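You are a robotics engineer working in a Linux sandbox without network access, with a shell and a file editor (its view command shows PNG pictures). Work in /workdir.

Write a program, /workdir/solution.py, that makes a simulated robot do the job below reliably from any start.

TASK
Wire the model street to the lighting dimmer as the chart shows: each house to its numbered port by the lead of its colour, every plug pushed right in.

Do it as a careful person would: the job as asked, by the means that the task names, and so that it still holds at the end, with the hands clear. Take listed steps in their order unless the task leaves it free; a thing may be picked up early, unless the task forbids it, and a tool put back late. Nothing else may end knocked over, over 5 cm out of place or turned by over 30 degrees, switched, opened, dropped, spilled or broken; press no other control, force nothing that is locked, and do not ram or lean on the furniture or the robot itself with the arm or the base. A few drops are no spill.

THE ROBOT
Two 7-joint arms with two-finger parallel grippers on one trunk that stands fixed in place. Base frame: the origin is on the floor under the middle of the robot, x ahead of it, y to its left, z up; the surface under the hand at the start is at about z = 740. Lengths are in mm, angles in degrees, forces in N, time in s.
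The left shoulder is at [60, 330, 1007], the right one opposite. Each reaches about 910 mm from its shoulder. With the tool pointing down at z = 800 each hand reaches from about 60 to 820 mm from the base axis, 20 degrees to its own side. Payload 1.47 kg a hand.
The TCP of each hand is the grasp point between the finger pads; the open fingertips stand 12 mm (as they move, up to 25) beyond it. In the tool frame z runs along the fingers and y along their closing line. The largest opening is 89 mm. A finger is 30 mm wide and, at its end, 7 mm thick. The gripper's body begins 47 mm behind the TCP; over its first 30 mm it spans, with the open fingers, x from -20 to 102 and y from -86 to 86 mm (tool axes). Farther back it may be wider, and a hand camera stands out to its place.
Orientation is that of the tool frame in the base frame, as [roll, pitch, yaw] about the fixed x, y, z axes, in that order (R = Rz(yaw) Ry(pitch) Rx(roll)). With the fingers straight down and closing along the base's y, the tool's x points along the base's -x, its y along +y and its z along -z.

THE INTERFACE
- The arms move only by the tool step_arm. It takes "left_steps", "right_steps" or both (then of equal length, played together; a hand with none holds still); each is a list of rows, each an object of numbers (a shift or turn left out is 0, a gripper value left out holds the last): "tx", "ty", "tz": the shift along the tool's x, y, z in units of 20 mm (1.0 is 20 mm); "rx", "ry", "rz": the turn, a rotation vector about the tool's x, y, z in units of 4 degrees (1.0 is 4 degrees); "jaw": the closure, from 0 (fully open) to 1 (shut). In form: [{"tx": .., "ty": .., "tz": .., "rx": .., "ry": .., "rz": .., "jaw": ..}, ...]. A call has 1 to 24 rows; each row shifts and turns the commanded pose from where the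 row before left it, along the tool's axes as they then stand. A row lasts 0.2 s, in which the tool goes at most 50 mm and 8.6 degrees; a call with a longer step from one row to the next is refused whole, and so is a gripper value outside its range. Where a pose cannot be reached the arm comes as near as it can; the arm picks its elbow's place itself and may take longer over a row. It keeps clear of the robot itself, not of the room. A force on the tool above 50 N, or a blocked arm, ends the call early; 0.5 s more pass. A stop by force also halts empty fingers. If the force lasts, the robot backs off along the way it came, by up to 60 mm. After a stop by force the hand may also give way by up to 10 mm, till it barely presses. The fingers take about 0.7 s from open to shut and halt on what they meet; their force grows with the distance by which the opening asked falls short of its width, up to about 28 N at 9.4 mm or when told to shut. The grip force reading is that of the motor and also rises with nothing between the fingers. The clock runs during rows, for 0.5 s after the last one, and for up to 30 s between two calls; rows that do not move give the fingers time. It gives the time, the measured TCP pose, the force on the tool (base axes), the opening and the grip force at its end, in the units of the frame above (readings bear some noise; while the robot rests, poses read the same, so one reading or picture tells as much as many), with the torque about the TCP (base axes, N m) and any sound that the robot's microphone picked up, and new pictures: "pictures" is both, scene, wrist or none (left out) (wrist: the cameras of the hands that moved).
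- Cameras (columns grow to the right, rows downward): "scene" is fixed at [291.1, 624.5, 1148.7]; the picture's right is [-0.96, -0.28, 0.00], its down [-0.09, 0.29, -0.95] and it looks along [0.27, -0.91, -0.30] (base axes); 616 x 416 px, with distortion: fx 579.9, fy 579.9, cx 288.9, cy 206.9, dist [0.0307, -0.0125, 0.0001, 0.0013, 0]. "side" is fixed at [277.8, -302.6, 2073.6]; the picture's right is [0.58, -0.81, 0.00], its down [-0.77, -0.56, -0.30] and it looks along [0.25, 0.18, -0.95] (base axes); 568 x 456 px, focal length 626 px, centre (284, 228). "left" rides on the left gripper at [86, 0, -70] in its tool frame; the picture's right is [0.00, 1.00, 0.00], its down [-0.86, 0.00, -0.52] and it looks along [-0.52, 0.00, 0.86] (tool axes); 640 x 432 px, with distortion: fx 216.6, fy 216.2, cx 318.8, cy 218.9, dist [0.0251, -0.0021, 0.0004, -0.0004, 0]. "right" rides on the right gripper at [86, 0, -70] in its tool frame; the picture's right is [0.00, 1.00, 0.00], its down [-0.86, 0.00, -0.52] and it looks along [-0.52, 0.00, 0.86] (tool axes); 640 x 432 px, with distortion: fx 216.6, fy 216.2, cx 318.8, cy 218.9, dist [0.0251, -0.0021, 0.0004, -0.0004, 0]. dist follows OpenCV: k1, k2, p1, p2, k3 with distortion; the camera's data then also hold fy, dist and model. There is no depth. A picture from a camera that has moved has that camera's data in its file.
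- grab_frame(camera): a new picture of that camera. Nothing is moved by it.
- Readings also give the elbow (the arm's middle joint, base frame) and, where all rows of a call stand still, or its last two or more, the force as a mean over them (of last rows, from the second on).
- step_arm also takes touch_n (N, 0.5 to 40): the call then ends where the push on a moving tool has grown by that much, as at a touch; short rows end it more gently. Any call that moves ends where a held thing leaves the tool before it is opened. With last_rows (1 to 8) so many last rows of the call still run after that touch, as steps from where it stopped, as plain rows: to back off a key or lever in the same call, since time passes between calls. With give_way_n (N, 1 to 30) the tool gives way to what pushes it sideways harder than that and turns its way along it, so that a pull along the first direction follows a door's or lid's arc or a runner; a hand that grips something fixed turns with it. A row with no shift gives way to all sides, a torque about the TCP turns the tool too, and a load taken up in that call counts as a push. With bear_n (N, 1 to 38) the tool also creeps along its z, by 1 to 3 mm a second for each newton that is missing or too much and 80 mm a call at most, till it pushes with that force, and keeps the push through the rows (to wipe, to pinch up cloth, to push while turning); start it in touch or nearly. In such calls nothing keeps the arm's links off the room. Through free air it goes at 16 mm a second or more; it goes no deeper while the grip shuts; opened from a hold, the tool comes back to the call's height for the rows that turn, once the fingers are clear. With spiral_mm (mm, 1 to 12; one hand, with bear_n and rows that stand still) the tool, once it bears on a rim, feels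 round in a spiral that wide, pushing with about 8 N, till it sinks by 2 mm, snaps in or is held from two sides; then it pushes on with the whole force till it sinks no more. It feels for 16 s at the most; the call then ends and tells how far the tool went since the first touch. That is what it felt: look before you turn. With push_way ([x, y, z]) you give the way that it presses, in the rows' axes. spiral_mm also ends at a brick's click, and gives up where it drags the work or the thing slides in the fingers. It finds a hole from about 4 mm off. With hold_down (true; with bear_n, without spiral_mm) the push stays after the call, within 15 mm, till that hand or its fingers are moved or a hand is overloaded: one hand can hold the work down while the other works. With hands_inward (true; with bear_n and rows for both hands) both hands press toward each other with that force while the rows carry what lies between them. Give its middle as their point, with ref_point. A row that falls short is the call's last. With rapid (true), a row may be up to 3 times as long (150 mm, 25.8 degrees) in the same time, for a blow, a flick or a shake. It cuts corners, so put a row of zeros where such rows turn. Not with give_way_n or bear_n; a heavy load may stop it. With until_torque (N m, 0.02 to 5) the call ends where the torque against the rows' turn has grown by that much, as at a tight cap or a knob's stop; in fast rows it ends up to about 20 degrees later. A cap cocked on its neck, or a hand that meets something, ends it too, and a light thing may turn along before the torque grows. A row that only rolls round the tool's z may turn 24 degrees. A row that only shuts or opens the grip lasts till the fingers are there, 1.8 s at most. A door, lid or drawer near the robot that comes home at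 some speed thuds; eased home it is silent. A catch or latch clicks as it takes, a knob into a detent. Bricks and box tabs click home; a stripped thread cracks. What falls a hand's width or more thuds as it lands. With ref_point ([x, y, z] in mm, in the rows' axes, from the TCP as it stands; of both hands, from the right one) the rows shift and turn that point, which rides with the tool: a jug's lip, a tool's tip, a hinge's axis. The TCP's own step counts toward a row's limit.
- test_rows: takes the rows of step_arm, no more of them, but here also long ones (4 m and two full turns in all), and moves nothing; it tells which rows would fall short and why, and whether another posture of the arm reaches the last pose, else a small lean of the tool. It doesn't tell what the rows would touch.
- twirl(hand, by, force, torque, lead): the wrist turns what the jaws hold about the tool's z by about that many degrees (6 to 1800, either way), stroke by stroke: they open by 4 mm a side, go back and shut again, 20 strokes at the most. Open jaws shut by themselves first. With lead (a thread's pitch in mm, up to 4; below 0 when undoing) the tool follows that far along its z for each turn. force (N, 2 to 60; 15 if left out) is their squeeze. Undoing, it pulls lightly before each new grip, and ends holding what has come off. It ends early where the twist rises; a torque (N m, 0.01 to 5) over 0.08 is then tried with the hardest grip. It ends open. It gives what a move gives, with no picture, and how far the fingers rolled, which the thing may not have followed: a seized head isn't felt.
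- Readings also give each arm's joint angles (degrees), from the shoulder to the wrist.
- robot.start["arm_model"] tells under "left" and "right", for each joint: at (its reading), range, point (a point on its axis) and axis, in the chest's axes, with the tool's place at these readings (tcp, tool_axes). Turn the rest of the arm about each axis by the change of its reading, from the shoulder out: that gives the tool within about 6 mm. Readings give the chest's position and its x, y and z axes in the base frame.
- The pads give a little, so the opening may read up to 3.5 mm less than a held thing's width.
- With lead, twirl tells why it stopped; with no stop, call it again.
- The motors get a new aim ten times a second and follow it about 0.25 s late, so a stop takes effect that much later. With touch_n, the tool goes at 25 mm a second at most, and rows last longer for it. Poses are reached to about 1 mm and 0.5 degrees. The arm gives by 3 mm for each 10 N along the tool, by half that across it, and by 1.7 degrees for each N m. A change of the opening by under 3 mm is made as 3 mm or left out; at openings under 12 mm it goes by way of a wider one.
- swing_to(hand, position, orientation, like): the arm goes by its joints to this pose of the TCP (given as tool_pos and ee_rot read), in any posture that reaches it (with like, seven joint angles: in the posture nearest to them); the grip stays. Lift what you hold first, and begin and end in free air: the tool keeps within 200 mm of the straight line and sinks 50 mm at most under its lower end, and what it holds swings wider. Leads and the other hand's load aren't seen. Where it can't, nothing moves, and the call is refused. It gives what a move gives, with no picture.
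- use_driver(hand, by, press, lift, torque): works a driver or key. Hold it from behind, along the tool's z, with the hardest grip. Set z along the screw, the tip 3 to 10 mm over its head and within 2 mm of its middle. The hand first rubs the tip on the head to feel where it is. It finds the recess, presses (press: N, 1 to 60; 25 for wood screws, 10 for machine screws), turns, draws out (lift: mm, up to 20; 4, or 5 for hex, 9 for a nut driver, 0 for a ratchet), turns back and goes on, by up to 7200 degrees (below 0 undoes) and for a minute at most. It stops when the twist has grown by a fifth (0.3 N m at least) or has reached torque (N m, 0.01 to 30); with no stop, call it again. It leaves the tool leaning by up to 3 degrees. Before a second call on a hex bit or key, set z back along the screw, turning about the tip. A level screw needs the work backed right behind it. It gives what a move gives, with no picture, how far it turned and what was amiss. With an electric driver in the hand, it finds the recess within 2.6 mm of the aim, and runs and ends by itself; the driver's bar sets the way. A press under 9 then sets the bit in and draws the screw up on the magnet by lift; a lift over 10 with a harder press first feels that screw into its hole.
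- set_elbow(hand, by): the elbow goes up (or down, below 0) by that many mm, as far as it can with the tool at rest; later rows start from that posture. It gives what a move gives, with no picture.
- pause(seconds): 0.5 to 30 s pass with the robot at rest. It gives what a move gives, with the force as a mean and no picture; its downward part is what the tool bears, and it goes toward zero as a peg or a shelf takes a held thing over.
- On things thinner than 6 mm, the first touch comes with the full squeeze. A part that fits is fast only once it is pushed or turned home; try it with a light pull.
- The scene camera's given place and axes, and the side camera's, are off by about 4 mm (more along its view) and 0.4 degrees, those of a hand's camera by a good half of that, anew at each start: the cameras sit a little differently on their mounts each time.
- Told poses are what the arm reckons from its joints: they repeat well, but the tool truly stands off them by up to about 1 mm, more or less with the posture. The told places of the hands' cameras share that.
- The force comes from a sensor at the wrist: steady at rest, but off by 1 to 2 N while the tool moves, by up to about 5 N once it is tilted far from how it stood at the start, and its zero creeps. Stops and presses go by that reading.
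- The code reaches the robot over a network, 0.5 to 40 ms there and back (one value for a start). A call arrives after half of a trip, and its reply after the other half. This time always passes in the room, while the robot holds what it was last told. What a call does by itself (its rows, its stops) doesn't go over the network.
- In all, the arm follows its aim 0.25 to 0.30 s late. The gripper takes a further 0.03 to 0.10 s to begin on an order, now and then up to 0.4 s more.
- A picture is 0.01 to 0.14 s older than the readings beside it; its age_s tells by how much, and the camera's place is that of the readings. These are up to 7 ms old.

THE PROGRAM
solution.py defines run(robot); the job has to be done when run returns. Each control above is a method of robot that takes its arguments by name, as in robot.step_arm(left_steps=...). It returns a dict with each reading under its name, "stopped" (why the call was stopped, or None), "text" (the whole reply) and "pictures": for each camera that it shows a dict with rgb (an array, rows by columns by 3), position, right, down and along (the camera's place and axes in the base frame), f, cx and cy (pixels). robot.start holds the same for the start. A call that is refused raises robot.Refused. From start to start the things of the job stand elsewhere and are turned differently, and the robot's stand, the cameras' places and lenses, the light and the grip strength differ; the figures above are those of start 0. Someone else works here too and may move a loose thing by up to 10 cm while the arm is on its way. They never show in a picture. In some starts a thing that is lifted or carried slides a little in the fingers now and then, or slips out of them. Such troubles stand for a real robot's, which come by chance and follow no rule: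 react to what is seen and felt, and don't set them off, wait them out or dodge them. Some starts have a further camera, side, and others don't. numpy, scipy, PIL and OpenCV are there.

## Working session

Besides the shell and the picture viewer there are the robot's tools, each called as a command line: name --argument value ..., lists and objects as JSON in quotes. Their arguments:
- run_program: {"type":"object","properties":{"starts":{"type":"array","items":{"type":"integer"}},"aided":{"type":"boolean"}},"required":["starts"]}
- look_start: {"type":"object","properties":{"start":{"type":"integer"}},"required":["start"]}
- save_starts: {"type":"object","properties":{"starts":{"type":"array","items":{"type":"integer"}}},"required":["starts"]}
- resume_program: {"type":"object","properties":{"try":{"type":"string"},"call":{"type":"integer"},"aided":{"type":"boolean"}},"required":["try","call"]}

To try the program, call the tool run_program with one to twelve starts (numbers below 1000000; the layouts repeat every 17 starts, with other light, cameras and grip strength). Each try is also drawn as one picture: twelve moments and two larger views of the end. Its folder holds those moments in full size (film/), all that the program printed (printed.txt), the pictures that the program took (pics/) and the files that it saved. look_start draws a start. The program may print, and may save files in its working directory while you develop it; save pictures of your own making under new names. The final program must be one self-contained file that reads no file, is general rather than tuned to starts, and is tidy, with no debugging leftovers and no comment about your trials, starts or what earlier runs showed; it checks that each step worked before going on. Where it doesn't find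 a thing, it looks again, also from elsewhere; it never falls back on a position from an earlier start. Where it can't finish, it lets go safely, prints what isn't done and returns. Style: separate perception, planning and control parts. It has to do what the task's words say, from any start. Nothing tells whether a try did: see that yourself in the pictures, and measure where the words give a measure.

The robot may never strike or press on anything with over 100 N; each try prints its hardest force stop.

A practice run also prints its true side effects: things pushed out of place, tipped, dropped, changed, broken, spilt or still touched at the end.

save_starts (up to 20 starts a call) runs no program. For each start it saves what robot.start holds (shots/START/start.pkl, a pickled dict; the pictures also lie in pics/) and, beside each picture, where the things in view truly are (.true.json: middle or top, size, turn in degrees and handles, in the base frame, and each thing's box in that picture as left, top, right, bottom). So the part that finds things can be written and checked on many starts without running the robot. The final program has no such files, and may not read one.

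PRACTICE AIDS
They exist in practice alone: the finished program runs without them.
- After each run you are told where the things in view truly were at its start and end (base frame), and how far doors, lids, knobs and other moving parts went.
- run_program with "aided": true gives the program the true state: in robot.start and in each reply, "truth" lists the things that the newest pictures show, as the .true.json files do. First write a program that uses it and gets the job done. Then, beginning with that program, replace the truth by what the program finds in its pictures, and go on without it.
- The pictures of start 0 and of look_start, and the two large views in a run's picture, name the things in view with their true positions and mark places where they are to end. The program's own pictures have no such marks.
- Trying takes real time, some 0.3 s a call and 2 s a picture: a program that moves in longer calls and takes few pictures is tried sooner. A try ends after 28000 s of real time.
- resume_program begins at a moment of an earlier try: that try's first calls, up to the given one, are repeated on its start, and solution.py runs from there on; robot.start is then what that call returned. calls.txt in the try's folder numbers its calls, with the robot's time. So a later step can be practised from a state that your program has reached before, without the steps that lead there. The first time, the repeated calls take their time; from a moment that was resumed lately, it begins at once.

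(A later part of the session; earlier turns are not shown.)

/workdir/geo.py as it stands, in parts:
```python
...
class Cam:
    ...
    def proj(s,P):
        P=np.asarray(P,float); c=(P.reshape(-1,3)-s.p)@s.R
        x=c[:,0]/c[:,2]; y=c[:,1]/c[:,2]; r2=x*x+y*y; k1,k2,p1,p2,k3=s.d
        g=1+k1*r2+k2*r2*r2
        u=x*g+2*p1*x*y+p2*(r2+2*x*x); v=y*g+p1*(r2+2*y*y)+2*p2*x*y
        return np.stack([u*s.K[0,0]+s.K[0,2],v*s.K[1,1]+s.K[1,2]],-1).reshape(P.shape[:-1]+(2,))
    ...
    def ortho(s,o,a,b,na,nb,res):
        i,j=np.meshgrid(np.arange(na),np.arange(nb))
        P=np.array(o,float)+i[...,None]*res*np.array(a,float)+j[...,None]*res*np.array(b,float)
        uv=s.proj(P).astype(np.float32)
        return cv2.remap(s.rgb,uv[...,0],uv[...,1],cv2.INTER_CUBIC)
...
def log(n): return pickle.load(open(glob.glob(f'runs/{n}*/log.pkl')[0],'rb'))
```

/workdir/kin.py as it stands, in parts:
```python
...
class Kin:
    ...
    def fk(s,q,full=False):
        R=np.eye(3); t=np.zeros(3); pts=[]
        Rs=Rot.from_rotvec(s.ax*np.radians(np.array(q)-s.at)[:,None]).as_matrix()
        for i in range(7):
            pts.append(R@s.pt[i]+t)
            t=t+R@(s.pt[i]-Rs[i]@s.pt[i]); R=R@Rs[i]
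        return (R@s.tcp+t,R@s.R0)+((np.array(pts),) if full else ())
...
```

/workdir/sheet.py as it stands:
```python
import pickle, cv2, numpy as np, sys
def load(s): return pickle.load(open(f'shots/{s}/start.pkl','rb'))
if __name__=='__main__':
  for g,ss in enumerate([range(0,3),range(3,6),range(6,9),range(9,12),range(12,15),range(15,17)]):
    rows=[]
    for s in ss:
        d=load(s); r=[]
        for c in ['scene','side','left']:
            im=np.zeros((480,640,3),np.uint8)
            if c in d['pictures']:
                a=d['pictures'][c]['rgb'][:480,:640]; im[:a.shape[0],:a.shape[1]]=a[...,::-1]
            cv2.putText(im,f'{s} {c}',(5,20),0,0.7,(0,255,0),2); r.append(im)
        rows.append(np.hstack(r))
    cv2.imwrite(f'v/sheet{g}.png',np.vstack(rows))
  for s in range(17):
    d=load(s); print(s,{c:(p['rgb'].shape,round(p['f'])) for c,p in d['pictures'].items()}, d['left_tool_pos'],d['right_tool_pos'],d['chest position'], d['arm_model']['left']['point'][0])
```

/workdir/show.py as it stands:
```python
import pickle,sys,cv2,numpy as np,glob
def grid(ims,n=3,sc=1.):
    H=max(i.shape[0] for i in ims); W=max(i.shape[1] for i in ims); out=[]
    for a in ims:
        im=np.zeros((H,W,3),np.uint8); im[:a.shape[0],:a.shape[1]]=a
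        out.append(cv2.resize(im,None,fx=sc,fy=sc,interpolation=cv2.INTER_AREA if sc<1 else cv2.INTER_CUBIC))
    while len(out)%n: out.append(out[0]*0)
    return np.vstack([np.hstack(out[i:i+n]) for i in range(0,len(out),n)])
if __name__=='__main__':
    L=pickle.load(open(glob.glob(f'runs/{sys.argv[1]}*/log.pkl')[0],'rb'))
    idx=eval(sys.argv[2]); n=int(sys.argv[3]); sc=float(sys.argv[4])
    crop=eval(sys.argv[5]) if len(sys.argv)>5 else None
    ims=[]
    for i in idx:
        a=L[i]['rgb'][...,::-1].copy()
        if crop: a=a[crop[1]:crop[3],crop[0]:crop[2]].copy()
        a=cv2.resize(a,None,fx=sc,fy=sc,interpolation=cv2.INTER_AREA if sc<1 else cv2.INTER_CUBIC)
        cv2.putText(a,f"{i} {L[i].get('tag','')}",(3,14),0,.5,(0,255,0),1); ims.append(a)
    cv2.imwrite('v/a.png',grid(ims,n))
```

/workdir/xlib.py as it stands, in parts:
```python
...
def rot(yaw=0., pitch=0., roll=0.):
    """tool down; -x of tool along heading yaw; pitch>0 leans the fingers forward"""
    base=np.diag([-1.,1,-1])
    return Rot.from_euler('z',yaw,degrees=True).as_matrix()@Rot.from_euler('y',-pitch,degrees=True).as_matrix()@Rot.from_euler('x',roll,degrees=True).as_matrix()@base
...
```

```bash
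cd /workdir; grep -v "joints allow" runs/009*/printed.txt | cut -c1-190 | head -42; python3 show.py 009 "[1,4,5,9,10,16,17,21,22]" 3 1
```

```text
left 2.4 [399.6, 399.9, 1029.1] [-179.9, 0.0, 179.9] F [-0.4, -0.1, -0.2] op 88.7 0.1 stop None
swing 7.3 [582.7, -167.7, 890.3] [160.2, 0.0, 92.0] [-1.2, 10.0, 19.6, 125.5, -18.9, 27.2, -58.9] None
right 8.6 [609.4, -167.0, 813.8] [159.9, -0.1, 91.9] F [-0.5, -0.8, 0.4] op 21.7 0.1 stop None
right 9.4 [623.2, -166.3, 778.3] [159.9, -0.1, 91.9] F [-0.4, -0.3, 0.4] op 21.7 0.0 stop None
right 11.4 [627.5, -166.2, 769.2] [159.9, -0.1, 91.9] F [-0.9, -0.9, 0.9] op 21.7 0.1 stop stopped in row 7 (right hand): the force on the tool changed by as much as was asked; the commanded
target [ 626.77557861 -166.28293631  767.93857738] 1.6534535893948423
right 12.1 [626.7, -166.3, 768.9] [159.7, 0.4, 92.4] F [0.2, -0.4, 1.7] op 12.1 28.1 stop None
   T green jack plug [636.0, -173.0, 746.0] -178.0 91 [739.0, 753.0]
   T green jack plug [590.0, -174.0, 746.0] -178.0 90 [739.0, 753.0]
right 13.4 [602.5, -167.6, 832.1] [160.4, 0.0, 91.9] F [-0.3, -0.8, 0.1] op 12.1 27.5 stop None
right 16.4 [576.3, -53.4, 837.4] [-179.9, -0.1, 179.8] F [0.0, -0.1, -0.1] op 12.1 27.9 stop None
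[-5.0, 37.4, 40.7, 96.6, -28.3, 56.8, -134.0]
   T green jack plug [583.0, -54.0, 813.0] -90.0 90 [805.0, 822.0]
   T green jack plug [589.0, -173.0, 746.0] -178.0 90 [740.0, 753.0]
right 17.7 [630.5, -52.7, 798.5] [180.0, 0.0, -179.7] F [0.0, 0.2, 0.0] op 12.1 28.3 stop None
right 21.7 [652.5, -53.4, 799.4] [-179.4, -4.8, 179.8] F [-5.3, -2.5, 2.0] op 12.1 28.2 stop stopped in row 3 (right hand): it sank and bears again, or is held from two sides; the commanded 
   | the right tool went since the first touch: [11.4, 0.3, 1.2]
   | heard: snap
   | stopped in row 3 (right hand): it sank and bears again, or is held from two sides; the commanded pose is now the measured one
{'stopped': 'stopped in row 3 (right hand): it sank and bears again, or is held from two sides; the commanded pose is now the measured one', 'time_s': 21.7, 'the right tool went since the fi
   T green jack plug [657.0, -54.0, 774.0] -90.0 90 [766.0, 782.0]
   T green jack plug [589.0, -168.0, 746.0] -179.0 90 [740.0, 753.0]
right 23.0 [652.4, -53.9, 799.5] [-179.4, -4.7, 179.8] F [-1.2, -1.3, 0.0] op 24.5 0.1 stop None
right 24.7 [644.4, -52.6, 930.4] [-179.4, -4.7, 179.8] F [0.3, -0.1, 0.2] op 24.8 0.1 stop None
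   T green jack plug [657.0, -54.0, 774.0] -90.0 90 [766.0, 782.0]
   T green jack plug [589.0, -167.0, 746.0] -179.0 90 [740.0, 753.0]
swing 30.6 [590.4, -252.2, 895.6] [-175.1, -0.2, -110.8] [-0.9, 14.2, 10.8, 112.7, -7.0, 49.4, 124.6] None
right 31.8 [597.4, -255.0, 816.4] [-174.9, 0.3, -111.0] F [-0.2, 0.0, 0.4] op 21.7 0.1 stop None
right 32.8 [598.9, -257.4, 774.9] [-174.9, -0.3, -111.0] F [-0.4, 0.4, 0.0] op 21.7 0.1 stop None
right 34.7 [601.0, -256.8, 766.3] [-175.2, 0.1, -111.0] F [0.0, -0.3, 0.4] op 21.7 0.1 stop stopped in row 6 (right hand): the force on the tool changed by as much as was asked; the commande
target [ 600.85477534 -256.90681229  766.03789211] 4.885566399423072
right 35.4 [600.9, -256.8, 766.2] [-175.2, 0.1, -111.0] F [0.2, -0.2, 0.2] op 12.4 28.0 stop None
   T yellow jack plug [605.0, -251.0, 746.0] -21.0 90 [739.0, 753.0]
   T yellow jack plug [648.0, -268.0, 746.0] -21.0 90 [740.0, 752.0]
right 36.8 [594.4, -254.5, 835.8] [-174.7, -0.1, -111.1] F [0.0, -0.2, -0.2] op 12.4 28.1 stop None
right 45.4 [577.1, 0.4, 833.5] [164.7, -0.2, 179.6] F [0.1, 0.0, 0.5] op 12.4 28.1 stop None
[-20.8, 54.0, 63.8, 97.3, -43.5, 51.9, -125.6]
   T yellow jack plug [585.0, 5.0, 814.0] -91.0 90 [807.0, 821.0]
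   T yellow jack plug [643.0, -255.0, 746.0] -90.0 90 [739.0, 753.0]
right 46.7 [629.8, 0.4, 793.8] [165.2, 0.2, -179.9] F [-0.1, 0.5, 0.9] op 12.4 28.4 stop None
right 51.3 [651.7, 1.6, 793.8] [166.2, -4.3, -179.3] F [-2.1, -0.6, 0.9] op 12.1 28.3 stop stopped in row 3 (right hand): it sank and bears again, or is held from two sides; the commanded po
   | the right tool went since the first touch: [7.9, 0.3, 0.5]
```

View /workdir/v/a.png

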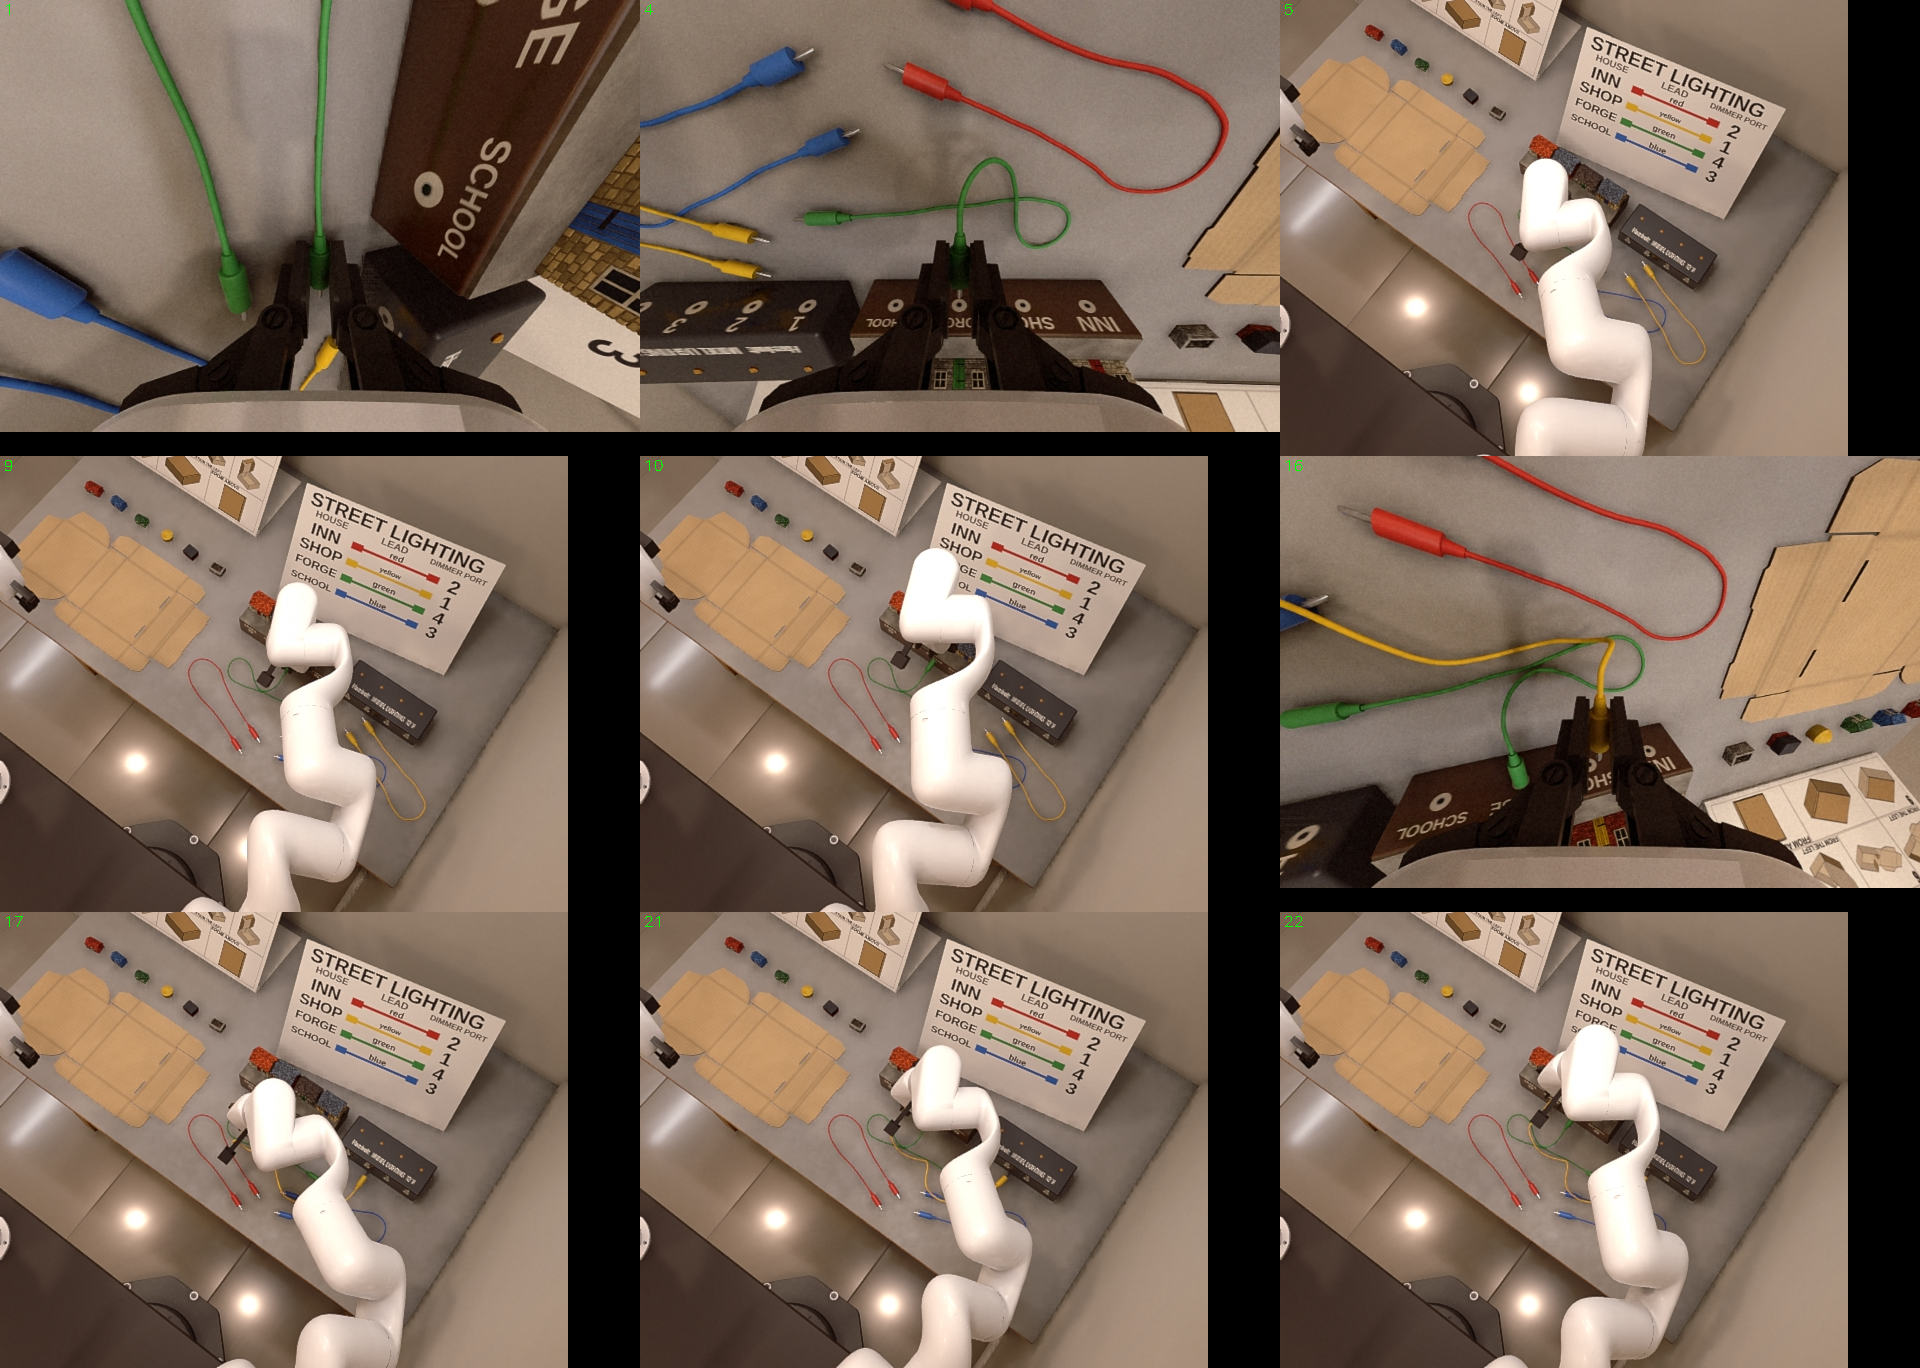

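```bash
cd /workdir; cat > t.py <<'E'
from sheet import load
from show import grid
import cv2,numpy as np
ims=[]
for s in (0,2,4,8,13,15):
    a=load(s)['pictures']['right']['rgb'][...,::-1]
    b=np.hstack([a[245:325,180:250],a[245:325,388:458]])
    ims.append(cv2.resize((255*(b/255.)**.6).astype(np.uint8),None,fx=4.5,fy=4.5,interpolation=cv2.INTER_CUBIC))
cv2.imwrite('v/a.png',grid(ims,3))
from scipy.spatial.transform import Rotation as Rot
for s in range(0,17,3):
    d=load(s); p=d['pictures']['right']; R=Rot.from_euler('xyz',d['right_ee_rot'],degrees=True).as_matrix()
    print(s,(R.T@(p['position']-d['right_tool_pos'])).round(1),(R.T@p['along']).round(4),(R.T@p['right']).round(4),p['f'],p['cx'],p['cy'],p['dist'])
E
python3 t.py
```

```text
0 [ 85.6   1.1 -69.8] [-5.164e-01 -3.000e-04  8.563e-01] [-9.e-04  1.e+00 -3.e-04] 216.6 318.8 218.9 [ 0.0251 -0.0021  0.0004 -0.0004  0.    ]
3 [ 85.3   0.7 -69.8] [-5.161e-01  4.000e-04  8.565e-01] [-4.e-04  1.e+00 -7.e-04] 216.6 318.8 218.9 [ 0.0251 -0.0021  0.0004 -0.0004  0.    ]
6 [ 85.4   0.3 -69.2] [-5.173e-01  4.000e-04  8.558e-01] [ 0.e+00  1.e+00 -5.e-04] 216.6 318.8 218.9 [ 0.0251 -0.0021  0.0004 -0.0004  0.    ]
9 [ 85.4   0.2 -70. ] [-0.5178 -0.0019  0.8555] [-0.002  1.     0.001] 216.6 318.8 218.9 [ 0.0251 -0.0021  0.0004 -0.0004  0.    ]
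12 [ 84.9   0.2 -70.1] [-5.177e-01 -7.000e-04  8.555e-01] [-5.e-04  1.e+00  5.e-04] 216.6 318.8 218.9 [ 0.0251 -0.0021  0.0004 -0.0004  0.    ]
15 [ 85.2  -0.3 -70.1] [-0.5175  0.0015  0.8557] [ 3.0e-04  1.0e+00 -1.6e-03] 216.6 318.8 218.9 [ 0.0251 -0.0021  0.0004 -0.0004  0.    ]
```

View /workdir/v/a.png

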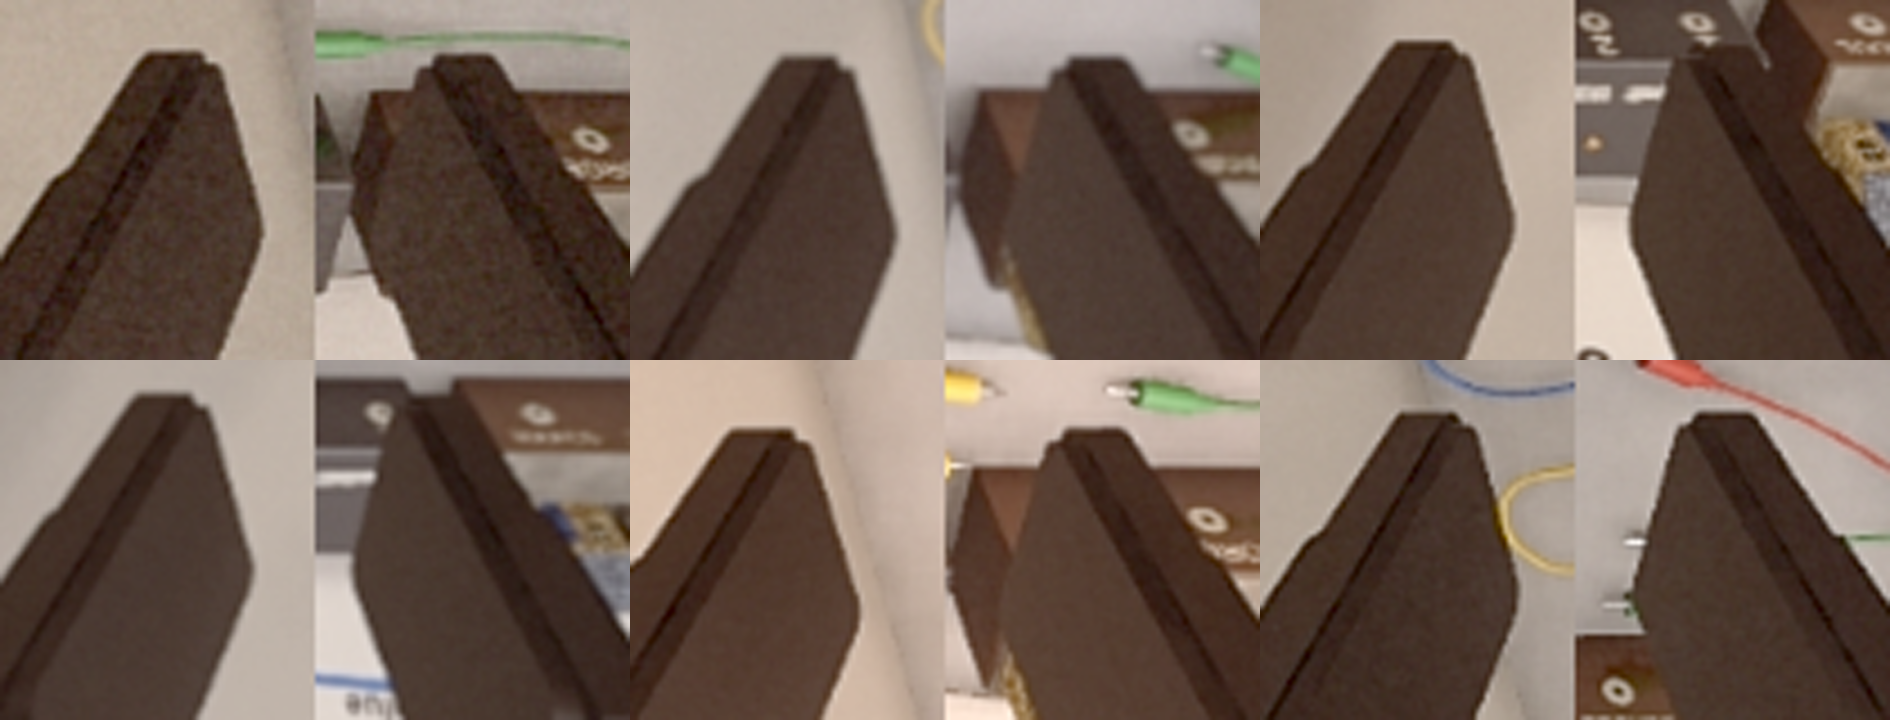

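```bash
cd /workdir; cat > t.py <<'E'
from geo import *
for n in ('002','009'):
  for d in log(n):
    if d['cam']=='right':
        p,R=d['right_pose']; print((R.T@(d['position']-p)).round(1),(R.T@d['along']).round(4),(R.T@d['right']).round(4),d['age_s'])
E
python3 t.py | head -20
cat > fcal.py <<'E'
from sheet import load
from geo import Cam
import cv2,numpy as np
from scipy.ndimage import map_coordinates, gaussian_filter
from scipy.optimize import least_squares
from scipy.spatial.transform import Rotation as Rot
# params: xr (rear x of metal), zt (tip z), yo (outer y), yp (pad y), zp (pad end z), xf(pad front x)
def edges(m):
    xr,zt,yo,yp,zp,xf=m; E=[]
    for s in(-1,1):
        E+=[([xr,s*yo,zt-2],[xr,s*yo,zt-11],[0,s,0]),([xr,s*(yp+3),zt],[xr,s*(yo-1.2),zt],[0,0,1]),
            ([11,s*yp,zp],[-10,s*yp,zp],[0,-s,0]),([xf,s*yp,zp-3],[xf,s*yp,zp-16],[0,-s,0])]
    P=[];T=[];O=[]
    for a,b,o in E:
        a=np.array(a);b=np.array(b)
        for t in np.linspace(0,1,8): P.append(a+(b-a)*t);T.append((b-a)/np.linalg.norm(b-a));O.append(o)
    return np.array(P),np.array(T),np.array(O,float)
def toolcam(d,h):
    p=dict(d['pictures'][h]); p['position']=[85.5,0,-70.]; a=np.radians(31.12)
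    p['right']=[0,1,0];p['along']=[-np.sin(a),0,np.cos(a)];p['down']=[-np.cos(a),0,-np.sin(a)]
    return Cam(p)
def measure(c,m,off,reach):
    P,T,O=edges(m); uv=c.proj(P-off); t=c.proj(P-off+T*.1)-uv; n=np.c_[t[:,1],-t[:,0]]; n/=np.linalg.norm(n,axis=1)[:,None]
    n*=np.sign(((c.proj(P-off+O*.1)-uv)*n).sum(1))[:,None]
    g=gaussian_filter(c.rgb.astype(float).mean(2),.7); s=np.arange(-reach-2,reach+2.01,.25)
    q=uv[:,None]+s[None,:,None]*n[:,None]; pr=map_coordinates(g,[q[...,1],q[...,0]],order=3)
    dr=(pr[:,8:]-pr[:,:-8]); ss=s[4:-4]; k=dr.argmax(1); i=np.arange(len(k)); kk=np.clip(k,2,len(ss)-3)
    a,b,cc=dr[i,kk-2],dr[i,kk],dr[i,kk+2]; sub=.5*(a-cc)/(a-2*b+cc-1e-9)*.5
    ok=(b>18)&(k==kk)&(pr[i,np.maximum(kk-6,0)]<60)
    return uv+n*(ss[kk]+sub)[:,None],n,ok
if __name__=='__main__':
    cams=[toolcam(load(s),h) for h in('left','right') for s in range(17)]
    m=np.array([15,12,51.3,44.3,11,-14.]); offs=np.zeros((34,3))
    for reach in(8,5,2.5,2):
        M=[measure(c,m,o,reach) for c,o in zip(cams,offs)]
        def f(v,full=False):
            m=v[:6];o=v[6:].reshape(-1,3);P=edges(m)[0]
            r=[(((c.proj(P-oo)-q)*n).sum(1))[ok] for c,oo,(q,n,ok) in zip(cams,o,M)]
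            return r if full else np.concatenate(r+[o.ravel()*.1,[(m[0]-15)*3,(m[3]-44.35)*.3]])
        r=least_squares(f,np.r_[m,offs.ravel()],loss='soft_l1',f_scale=.3); m=r.x[:6]; offs=r.x[6:].reshape(-1,3)
        print(m.round(2),[ (len(a),round(np.median(np.abs(a)),2)) for a in f(r.x,1)][::4])
    print(offs.round(1).T,offs.std(0))
    for s in range(0,17,3):
        d=load(s); p=d['pictures']['right']; R=Rot.from_euler('xyz',d['right_ee_rot'],degrees=True).as_matrix()
        print(s,(R.T@(p['position']-d['right_tool_pos'])-[85.5,0,-70]).round(1),offs[17+s].round(1))
E
python3 fcal.py
```

```text
[ 85.6   1.  -69.8] [-5.163e-01 -1.000e-04  8.564e-01] [-8.e-04  1.e+00 -4.e-04] 0.049
[ 85.3   1.1 -70.2] [-5.165e-01 -2.000e-04  8.563e-01] [-1.4e-03  1.0e+00 -7.0e-04] 0.034
[ 85.7   0.8 -69.7] [-0.5161 -0.002   0.8566] [-0.0016  1.      0.0013] 0.043
[ 85.5   1.3 -69.8] [-5.162e-01 -5.000e-04  8.565e-01] [-4.e-04  1.e+00  3.e-04] 0.053
[ 85.3   1.  -70.1] [-0.5161 -0.001   0.8565] [-1.e-03  1.e+00  5.e-04] 0.05
[ 85.3   0.8 -70. ] [-5.17e-01 -3.00e-04  8.56e-01] [-1.e-03  1.e+00 -2.e-04] 0.054
[ 86.    0.7 -69.7] [-0.516  -0.0016  0.8565] [-1.8e-03  1.0e+00  7.0e-04] 0.03
[ 85.7   1.3 -70. ] [-0.516  -0.0011  0.8566] [-2.1e-03  1.0e+00  1.0e-04] 0.04
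[ 85.5   0.8 -69.8] [-5.160e-01  3.000e-04  8.566e-01] [-8.e-04  1.e+00 -8.e-04] 0.055
[ 85.4   0.8 -69.8] [-5.160e-01  2.000e-04  8.566e-01] [-1.e-03  1.e+00 -8.e-04] 0.036
[ 86.6   0.1 -69.8] [-0.5176 -0.0011  0.8555] [-1.000e-03  9.999e-01  7.000e-04] 0.044
[ 86.4   0.5 -69.8] [-0.5171 -0.0012  0.8559] [-2.3e-03  1.0e+00  1.0e-04] 0.029
[ 86.7   0.1 -69.7] [-0.5177 -0.      0.8556] [-4.e-04  1.e+00 -2.e-04] 0.033
[ 85.5   1.  -70.1] [-5.164e-01 -8.000e-04  8.564e-01] [-1.8e-03  1.0e+00 -1.0e-04] 0.047
[ 85.5   0.5 -70.2] [-5.161e-01 -7.000e-04  8.566e-01] [-0.0014  1.      0.    ] 0.028
[ 85.4   0.8 -69.9] [-5.168e-01 -2.000e-04  8.560e-01] [-7.e-04  1.e+00 -1.e-04] 0.037
[ 84.4   0.2 -69.6] [-5.174e-01  7.000e-04  8.558e-01] [-0.0011  1.     -0.0014] 0.048
[ 84.8   0.1 -70.2] [-5.169e-01  1.000e-04  8.561e-01] [-0.002   1.0001 -0.0015] 0.05
[ 84.5   0.1 -69.8] [-5.175e-01 -4.000e-04  8.558e-01] [-1.1000e-03  1.0001e+00 -3.0000e-04] 0.054
[ 85.5   0.7 -69.6] [-5.171e-01 -8.000e-04  8.559e-01] [-4.e-04  1.e+00  7.e-04] 0.033
[ 15.05  11.25  51.42  43.4   10.31 -12.74] [(53, np.float64(0.12)), (50, np.float64(0.55)), (47, np.float64(0.41)), (52, np.float64(0.1)), (61, np.float64(0.17)), (61, np.float64(0.34)), (56, np.float64(0.12)), (46, np.float64(0.15)), (61, np.float64(0.1))]
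[ 15.    11.75  51.72  44.35  12.06 -14.54] [(50, np.float64(0.11)), (52, np.float64(0.22)), (58, np.float64(0.23)), (53, np.float64(0.12)), (60, np.float64(0.14)), (53, np.float64(0.25)), (57, np.float64(0.14)), (62, np.float64(0.11)), (59, np.float64(0.09))]
[ 15.01  11.59  51.64  44.77  12.81 -15.55] [(51, np.float64(0.11)), (48, np.float64(0.18)), (55, np.float64(0.23)), (53, np.float64(0.12)), (54, np.float64(0.1)), (50, np.float64(0.16)), (57, np.float64(0.12)), (60, np.float64(0.1)), (59, np.float64(0.07))]
[ 15.01  11.59  51.64  44.76  12.79 -15.53] [(50, np.float64(0.09)), (50, np.float64(0.21)), (54, np.float64(0.22)), (53, np.float64(0.1)), (54, np.float64(0.11)), (51, np.float64(0.17)), (57, np.float64(0.12)), (61, np.float64(0.09)), (59, np.float64(0.07))]
[[-1.4 -0.6  0.6  1.3  2.5  1.9 -1.3 -0.6 -1.5 -0.1 -1.2 -0.2 -0.5 -2.
   3.2  1.6 -0.1 -1.1  0.5 -0.7  3.3 -2.5  2.  -2.5 -1.4 -1.7  0.5 -3.
  -0.2  2.8 -3.   1.8 -1.6 -0.8]
 [-0.5  2.4  1.  -1.2  0.9 -1.5  0.6 -0.5  2.6  0.8  3.1  0.4 -0.5  1.4
   0.1  0.7 -2.1 -0.2  0.3 -0.7 -0.3  0.5  0.6  0.6 -0.8  1.7  3.3  0.8
   3.  -0.9  1.8 -0.6 -0.  -2. ]
 [-0.9 -0.8 -0.5 -4.   0.  -2.5  2.5  3.4  6.7 -0.6  1.4  2.8  1.1  0.7
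  -1.4 -0.4 -2.4  1.2 -1.5  1.4 -4.1  1.3 -3.2 -1.1 -3.  -1.3 -1.3  4.9
   4.9  1.5  5.8 -5.6  1.8 -1.5]] [1.73188356 1.37099329 2.84014015]
0 [0.1 1.1 0.2] [-1.1 -0.2  1.2]
3 [-0.2  0.7  0.2] [ 3.3 -0.3 -4.1]
6 [-0.1  0.3  0.8] [-2.5  0.6 -1.1]
9 [-0.1  0.2  0. ] [ 0.5  3.3 -1.3]
12 [-0.6  0.2 -0.1] [ 2.8 -0.9  1.5]
15 [-0.3 -0.3 -0.1] [-1.6 -0.   1.8]
```

```bash
cd /workdir; cat > t.py <<'E'
from sheet import load
from geo import Cam
from show import grid
import cv2,numpy as np
ims=[]
for s in range(17):
    d=load(s)
    a=Cam(d['pictures']['right']).ortho([760,-120,740],[0,-1,0],[-1,0,0],250,250,2.)[...,::-1].copy()
    b=Cam(d['pictures']['left']).ortho([760,260,740],[0,-1,0],[-1,0,0],190,250,2.)[...,::-1].copy()
    im=np.hstack([b,a])
    for y in range(200,-620,-100): cv2.line(im,((260-y)//2,0),((260-y)//2,8),(0,255,0)); cv2.line(im,((260-y)//2,242),((260-y)//2,250),(0,255,0))
    cv2.line(im,(380,0),(380,250),(0,255,0))
    for x in range(300,760,100): cv2.line(im,(0,(760-x)//2),(8,(760-x)//2),(0,255,0))
    cv2.putText(im,str(s),(12,240),0,.6,(255,0,0),2); ims.append(im)
cv2.imwrite('v/a.png',grid(ims,4))
E
python3 t.py
```

```text
(no output)
```

View /workdir/v/a.png

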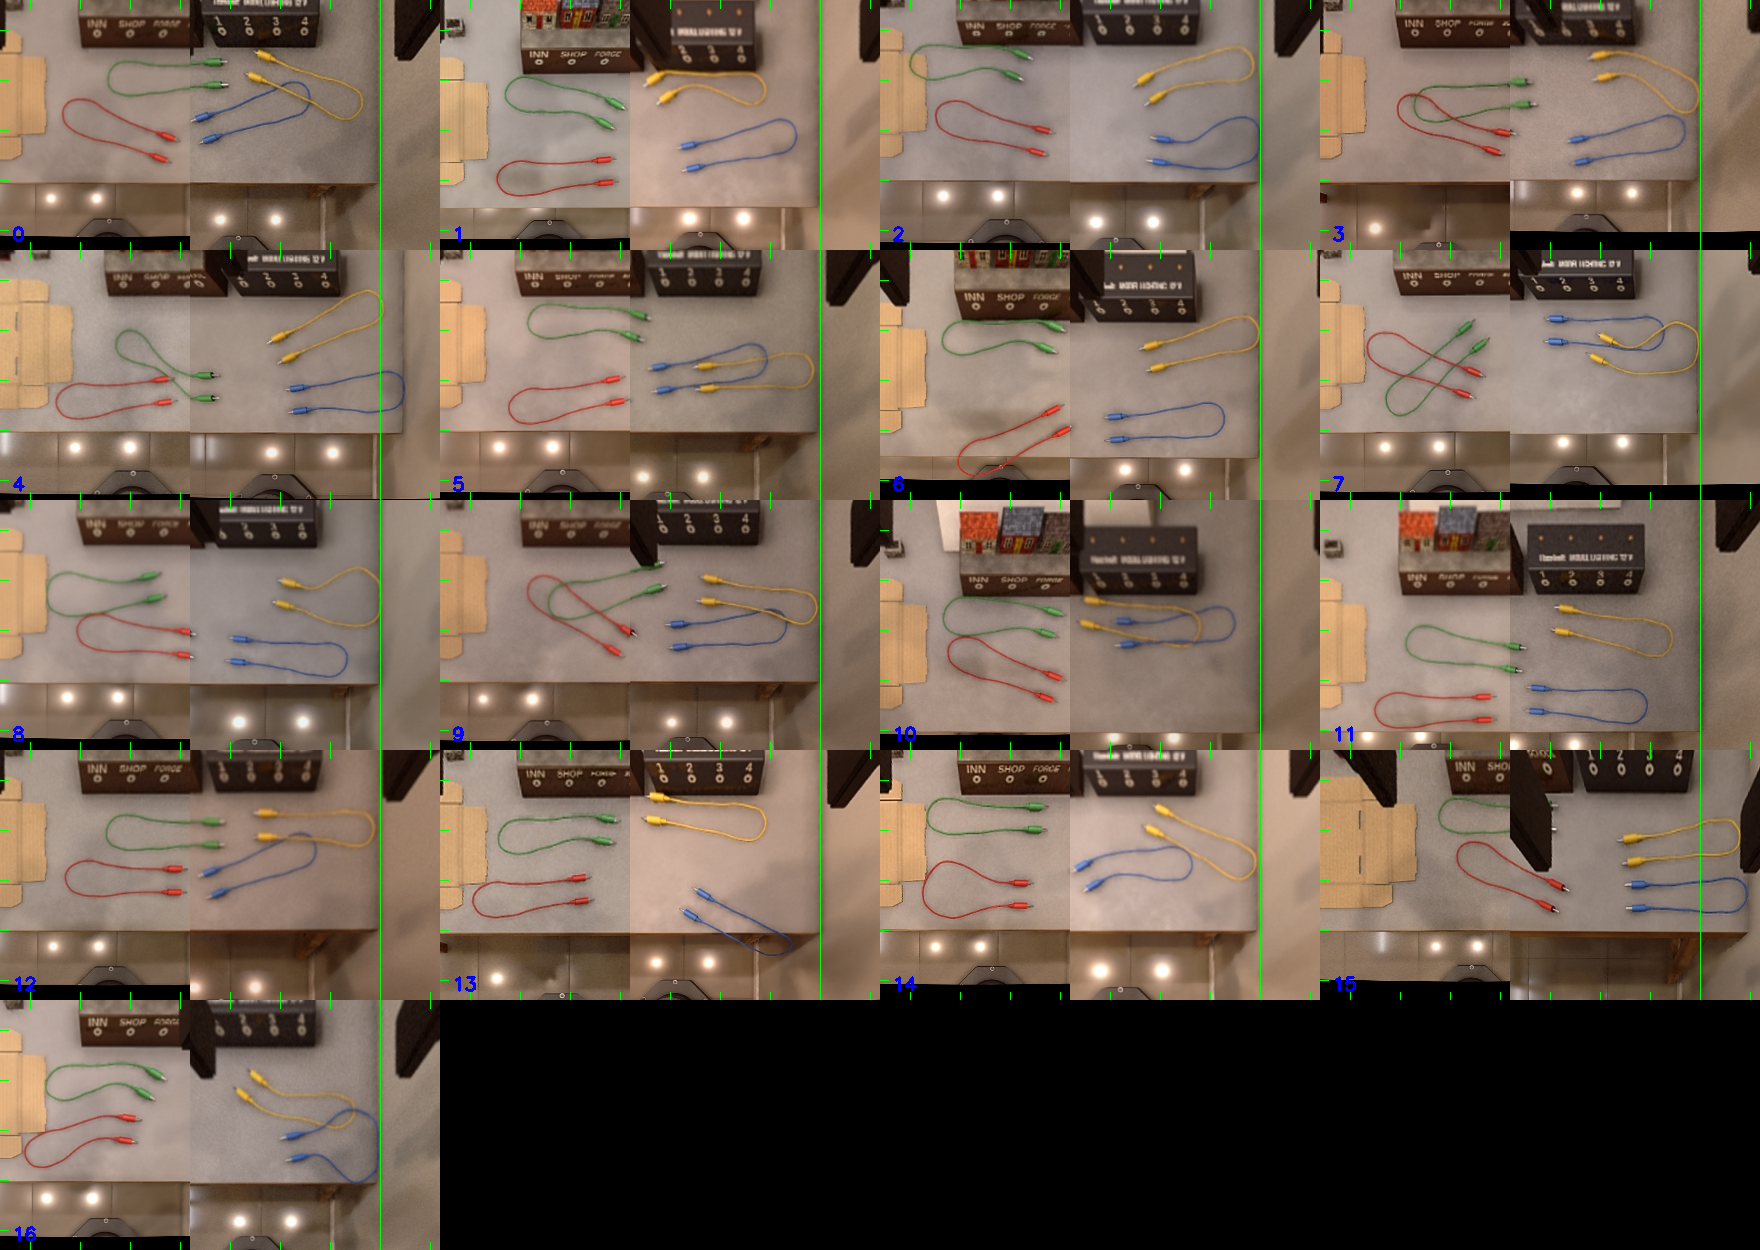

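```bash
cd /workdir; cat > t.py <<'E'
from kin import *
st=pickle.load(open('shots/0/start.pkl','rb')); k=Kin(st,'right')
np.set_printoptions(precision=1,suppress=True)
def jac(q):
    p,R=k.fk(q); J=np.zeros((6,7))
    for i in range(7):
        d=np.array(q,float); d[i]+=.01; a,B=k.fk(d); J[:,i]=np.r_[a-p,np.degrees(Rot.from_matrix(B@R.T).as_rotvec())]/.01
    return p,R,J
def follow(q,way):
    q=np.array(q,float)
    for a,b in zip(way,way[1:]):
        for t in np.linspace(0,1,60):
            w=np.array(a)+(np.array(b)-np.array(a))*t
            for _ in range(2):
                p,R,J=jac(q); e=np.r_[w[:3]-p,np.degrees(Rot.from_matrix(rot(*w[3:])@R.T).as_rotvec())]
                q=q+np.linalg.pinv(J)@e
        print(q,k.fk(q,1)[2][3])
follow([24.7,13.5,6.7,117.8,-2.3,49.0,-36.1],[[490,-70,865,-111,0,0],[490,-70,846,-111,0,0],[560,40,850,0,0,0],[625,66,792,0,0,0]])
print([17.3,38.9,25.5,85.3,-18.3,59.9,-132.7],[22.8,58.7,22.3,59.7,-20.9,65.1,-135.9])
follow([-1.2,10.0,19.6,125.5,-18.9,27.2,-58.9],[[582,-167,890,-88,0,20],[602,-167,832,-88,0,20],[576,-53,837,0,0,0]]); print([-5.0,37.4,40.7,96.6,-28.3,56.8,-134.0])
follow([-0.9,14.2,10.8,112.7,-7.0,49.4,124.6],[[590,-252,895,-291,0,-5],[594,-254,835,-291,0,-5],[577,0,833,0,0,15]]); q=[-20.8,54.0,63.8,97.3,-43.5,51.9,-125.6]; print(q,k.fk(q,1)[2][3])
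follow([-51.5,-34.9,39.8,128.7,21.8,80.2,159.0],[[410,-330,1036,0,0,0],[560,-200,960,0,0,0]]); print([-99.1,-31.3,100.3,105.3,32.6,71.7,171.5])
E
python3 t.py
```

```text
[ 24.8  15.2   6.7 119.1  -2.4  45.8 -36.1] [ 172.9 -271.2 1276. ]
[  18.5   38.4   23.9   85.7  -17.    59.5 -133.6] [ 261.7 -240.3 1206.7]
[  23.8   58.4   20.6   59.8  -19.3   64.8 -136.6] [ 304.5 -202.  1118.5]
[17.3, 38.9, 25.5, 85.3, -18.3, 59.9, -132.7] [22.8, 58.7, 22.3, 59.7, -20.9, 65.1, -135.9]
[  1.9  19.9  14.8 122.8 -27.9  20.5 -52.2] [ 207.  -311.6 1265.1]
[  -4.8   37.3   40.5   96.8  -28.1   56.5 -134.2] [ 271.4 -313.7 1215.9]
[-5.0, 37.4, 40.7, 96.6, -28.3, 56.8, -134.0]
[ -0.5  20.2   9.9 115.3  -9.   40.7 126.2] [ 209.9 -322.4 1264. ]
[ -21.3   54.9   64.8   97.1  -45.1   52.7 -125.1] [ 312.6 -377.3 1157.2]
[-20.8, 54.0, 63.8, 97.3, -43.5, 51.9, -125.6] [ 311.1 -375.  1160.4]
[-45.3  21.1  67.9 106.1 -21.2  67.2 209.8] [ 181.8 -384.  1273.1]
[-99.1, -31.3, 100.3, 105.3, 32.6, 71.7, 171.5]
```

```bash
cd /workdir; cat > t.py <<'E'
from sheet import load
from geo import Cam,log
import cv2,numpy as np,json,glob
np.set_printoptions(precision=2,suppress=True,linewidth=200)
def px(c,P):
    uv=c.proj(np.array(P,float)).round().astype(int); return c.rgb[np.clip(uv[...,1],0,431),np.clip(uv[...,0],0,639)].astype(float)
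acc={}
for s in range(17):
  for h in ('left','right'):
    d=load(s); c=Cam(d['pictures'][h]); T=json.load(open(f'shots/{s}/pics/000_{h}.true.json'))['things']
    g=np.mgrid[420:560:5,-300:100:5].reshape(2,-1).T; w=np.median(px(c,np.c_[g,np.full(len(g),740)]),0)
    acc.setdefault('white',[]).append(w)
    for t in T:
        if 'plug' in t['name']:
            u,v=c.proj(np.array(t['centre'],float)).round().astype(int); p=c.rgb[max(v-4,0):v+5,max(u-4,0):u+5].reshape(-1,3)/w
            if len(p)==0: continue
            sat=(p.max(1)-p.min(1)); acc.setdefault(t['name'],[]).append(p[np.argsort(-sat)[:15]].mean(0))
        if 'front wall' in t['name']: acc.setdefault('card',[]).append(px(c,t['centre'])/w)
for k,v in acc.items():
    v=np.array(v); n=v/v.max(1,keepdims=True); print(k,np.percentile(v,[5,50,95],axis=0).T.ravel(),'|',np.percentile(n,[5,50,95],axis=0).T.ravel())
L=log('009')
for i in (4,7,16,19):
    a=L[i]['rgb'].astype(float); print(i,L[i]['cam'],[tuple(a[v-1:v+1,317:322].mean((0,1)).round().astype(int).tolist()) for v in range(236,312,6)])
E
python3 t.py
```

```text
white [143.3  159.   188.5  128.   140.   161.55 116.65 132.5  146.5 ] | [1.   1.   1.   0.85 0.89 0.92 0.77 0.81 0.89]
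red jack plug [1.12 1.29 1.38 0.39 0.47 0.53 0.32 0.39 0.46] | [1.   1.   1.   0.33 0.37 0.41 0.26 0.3  0.36]
yellow jack plug [1.29 1.42 1.53 1.12 1.21 1.31 0.26 0.38 0.5 ] | [1.   1.   1.   0.84 0.85 0.89 0.18 0.27 0.34]
green jack plug [0.48 0.59 0.71 0.89 1.05 1.16 0.5  0.62 0.75] | [0.52 0.58 0.62 1.   1.   1.   0.55 0.6  0.66]
blue jack plug [0.38 0.47 0.64 0.67 0.77 0.9  1.16 1.32 1.41] | [0.31 0.39 0.46 0.56 0.6  0.64 1.   1.   1.  ]
card [1.22 1.3  1.36 1.07 1.15 1.19 0.82 0.87 0.92] | [1.   1.   1.   0.86 0.88 0.89 0.66 0.67 0.68]
4 right [(41, 82, 26), (43, 84, 28), (22, 47, 11), (12, 28, 4), (16, 29, 6), (12, 19, 4), (14, 20, 6), (17, 21, 7), (19, 27, 7), (61, 57, 38), (92, 74, 63), (111, 92, 76), (122, 103, 85)]
7 right [(42, 88, 26), (50, 98, 36), (26, 52, 12), (13, 30, 4), (18, 30, 10), (14, 21, 7), (13, 18, 4), (12, 18, 4), (16, 21, 7), (37, 30, 16), (75, 58, 39), (21, 11, 6), (91, 75, 53)]
16 right [(183, 135, 33), (176, 122, 16), (147, 101, 11), (105, 69, 5), (90, 54, 1), (74, 41, 2), (70, 40, 5), (66, 37, 5), (68, 40, 6), (83, 52, 5), (113, 82, 24), (103, 84, 71), (59, 30, 17)]
19 right [(154, 111, 19), (162, 112, 11), (150, 104, 13), (98, 64, 4), (86, 53, 3), (61, 32, 1), (57, 30, 1), (55, 28, 3), (53, 29, 4), (57, 30, 3), (66, 38, 7), (76, 60, 43), (22, 10, 7)]
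```

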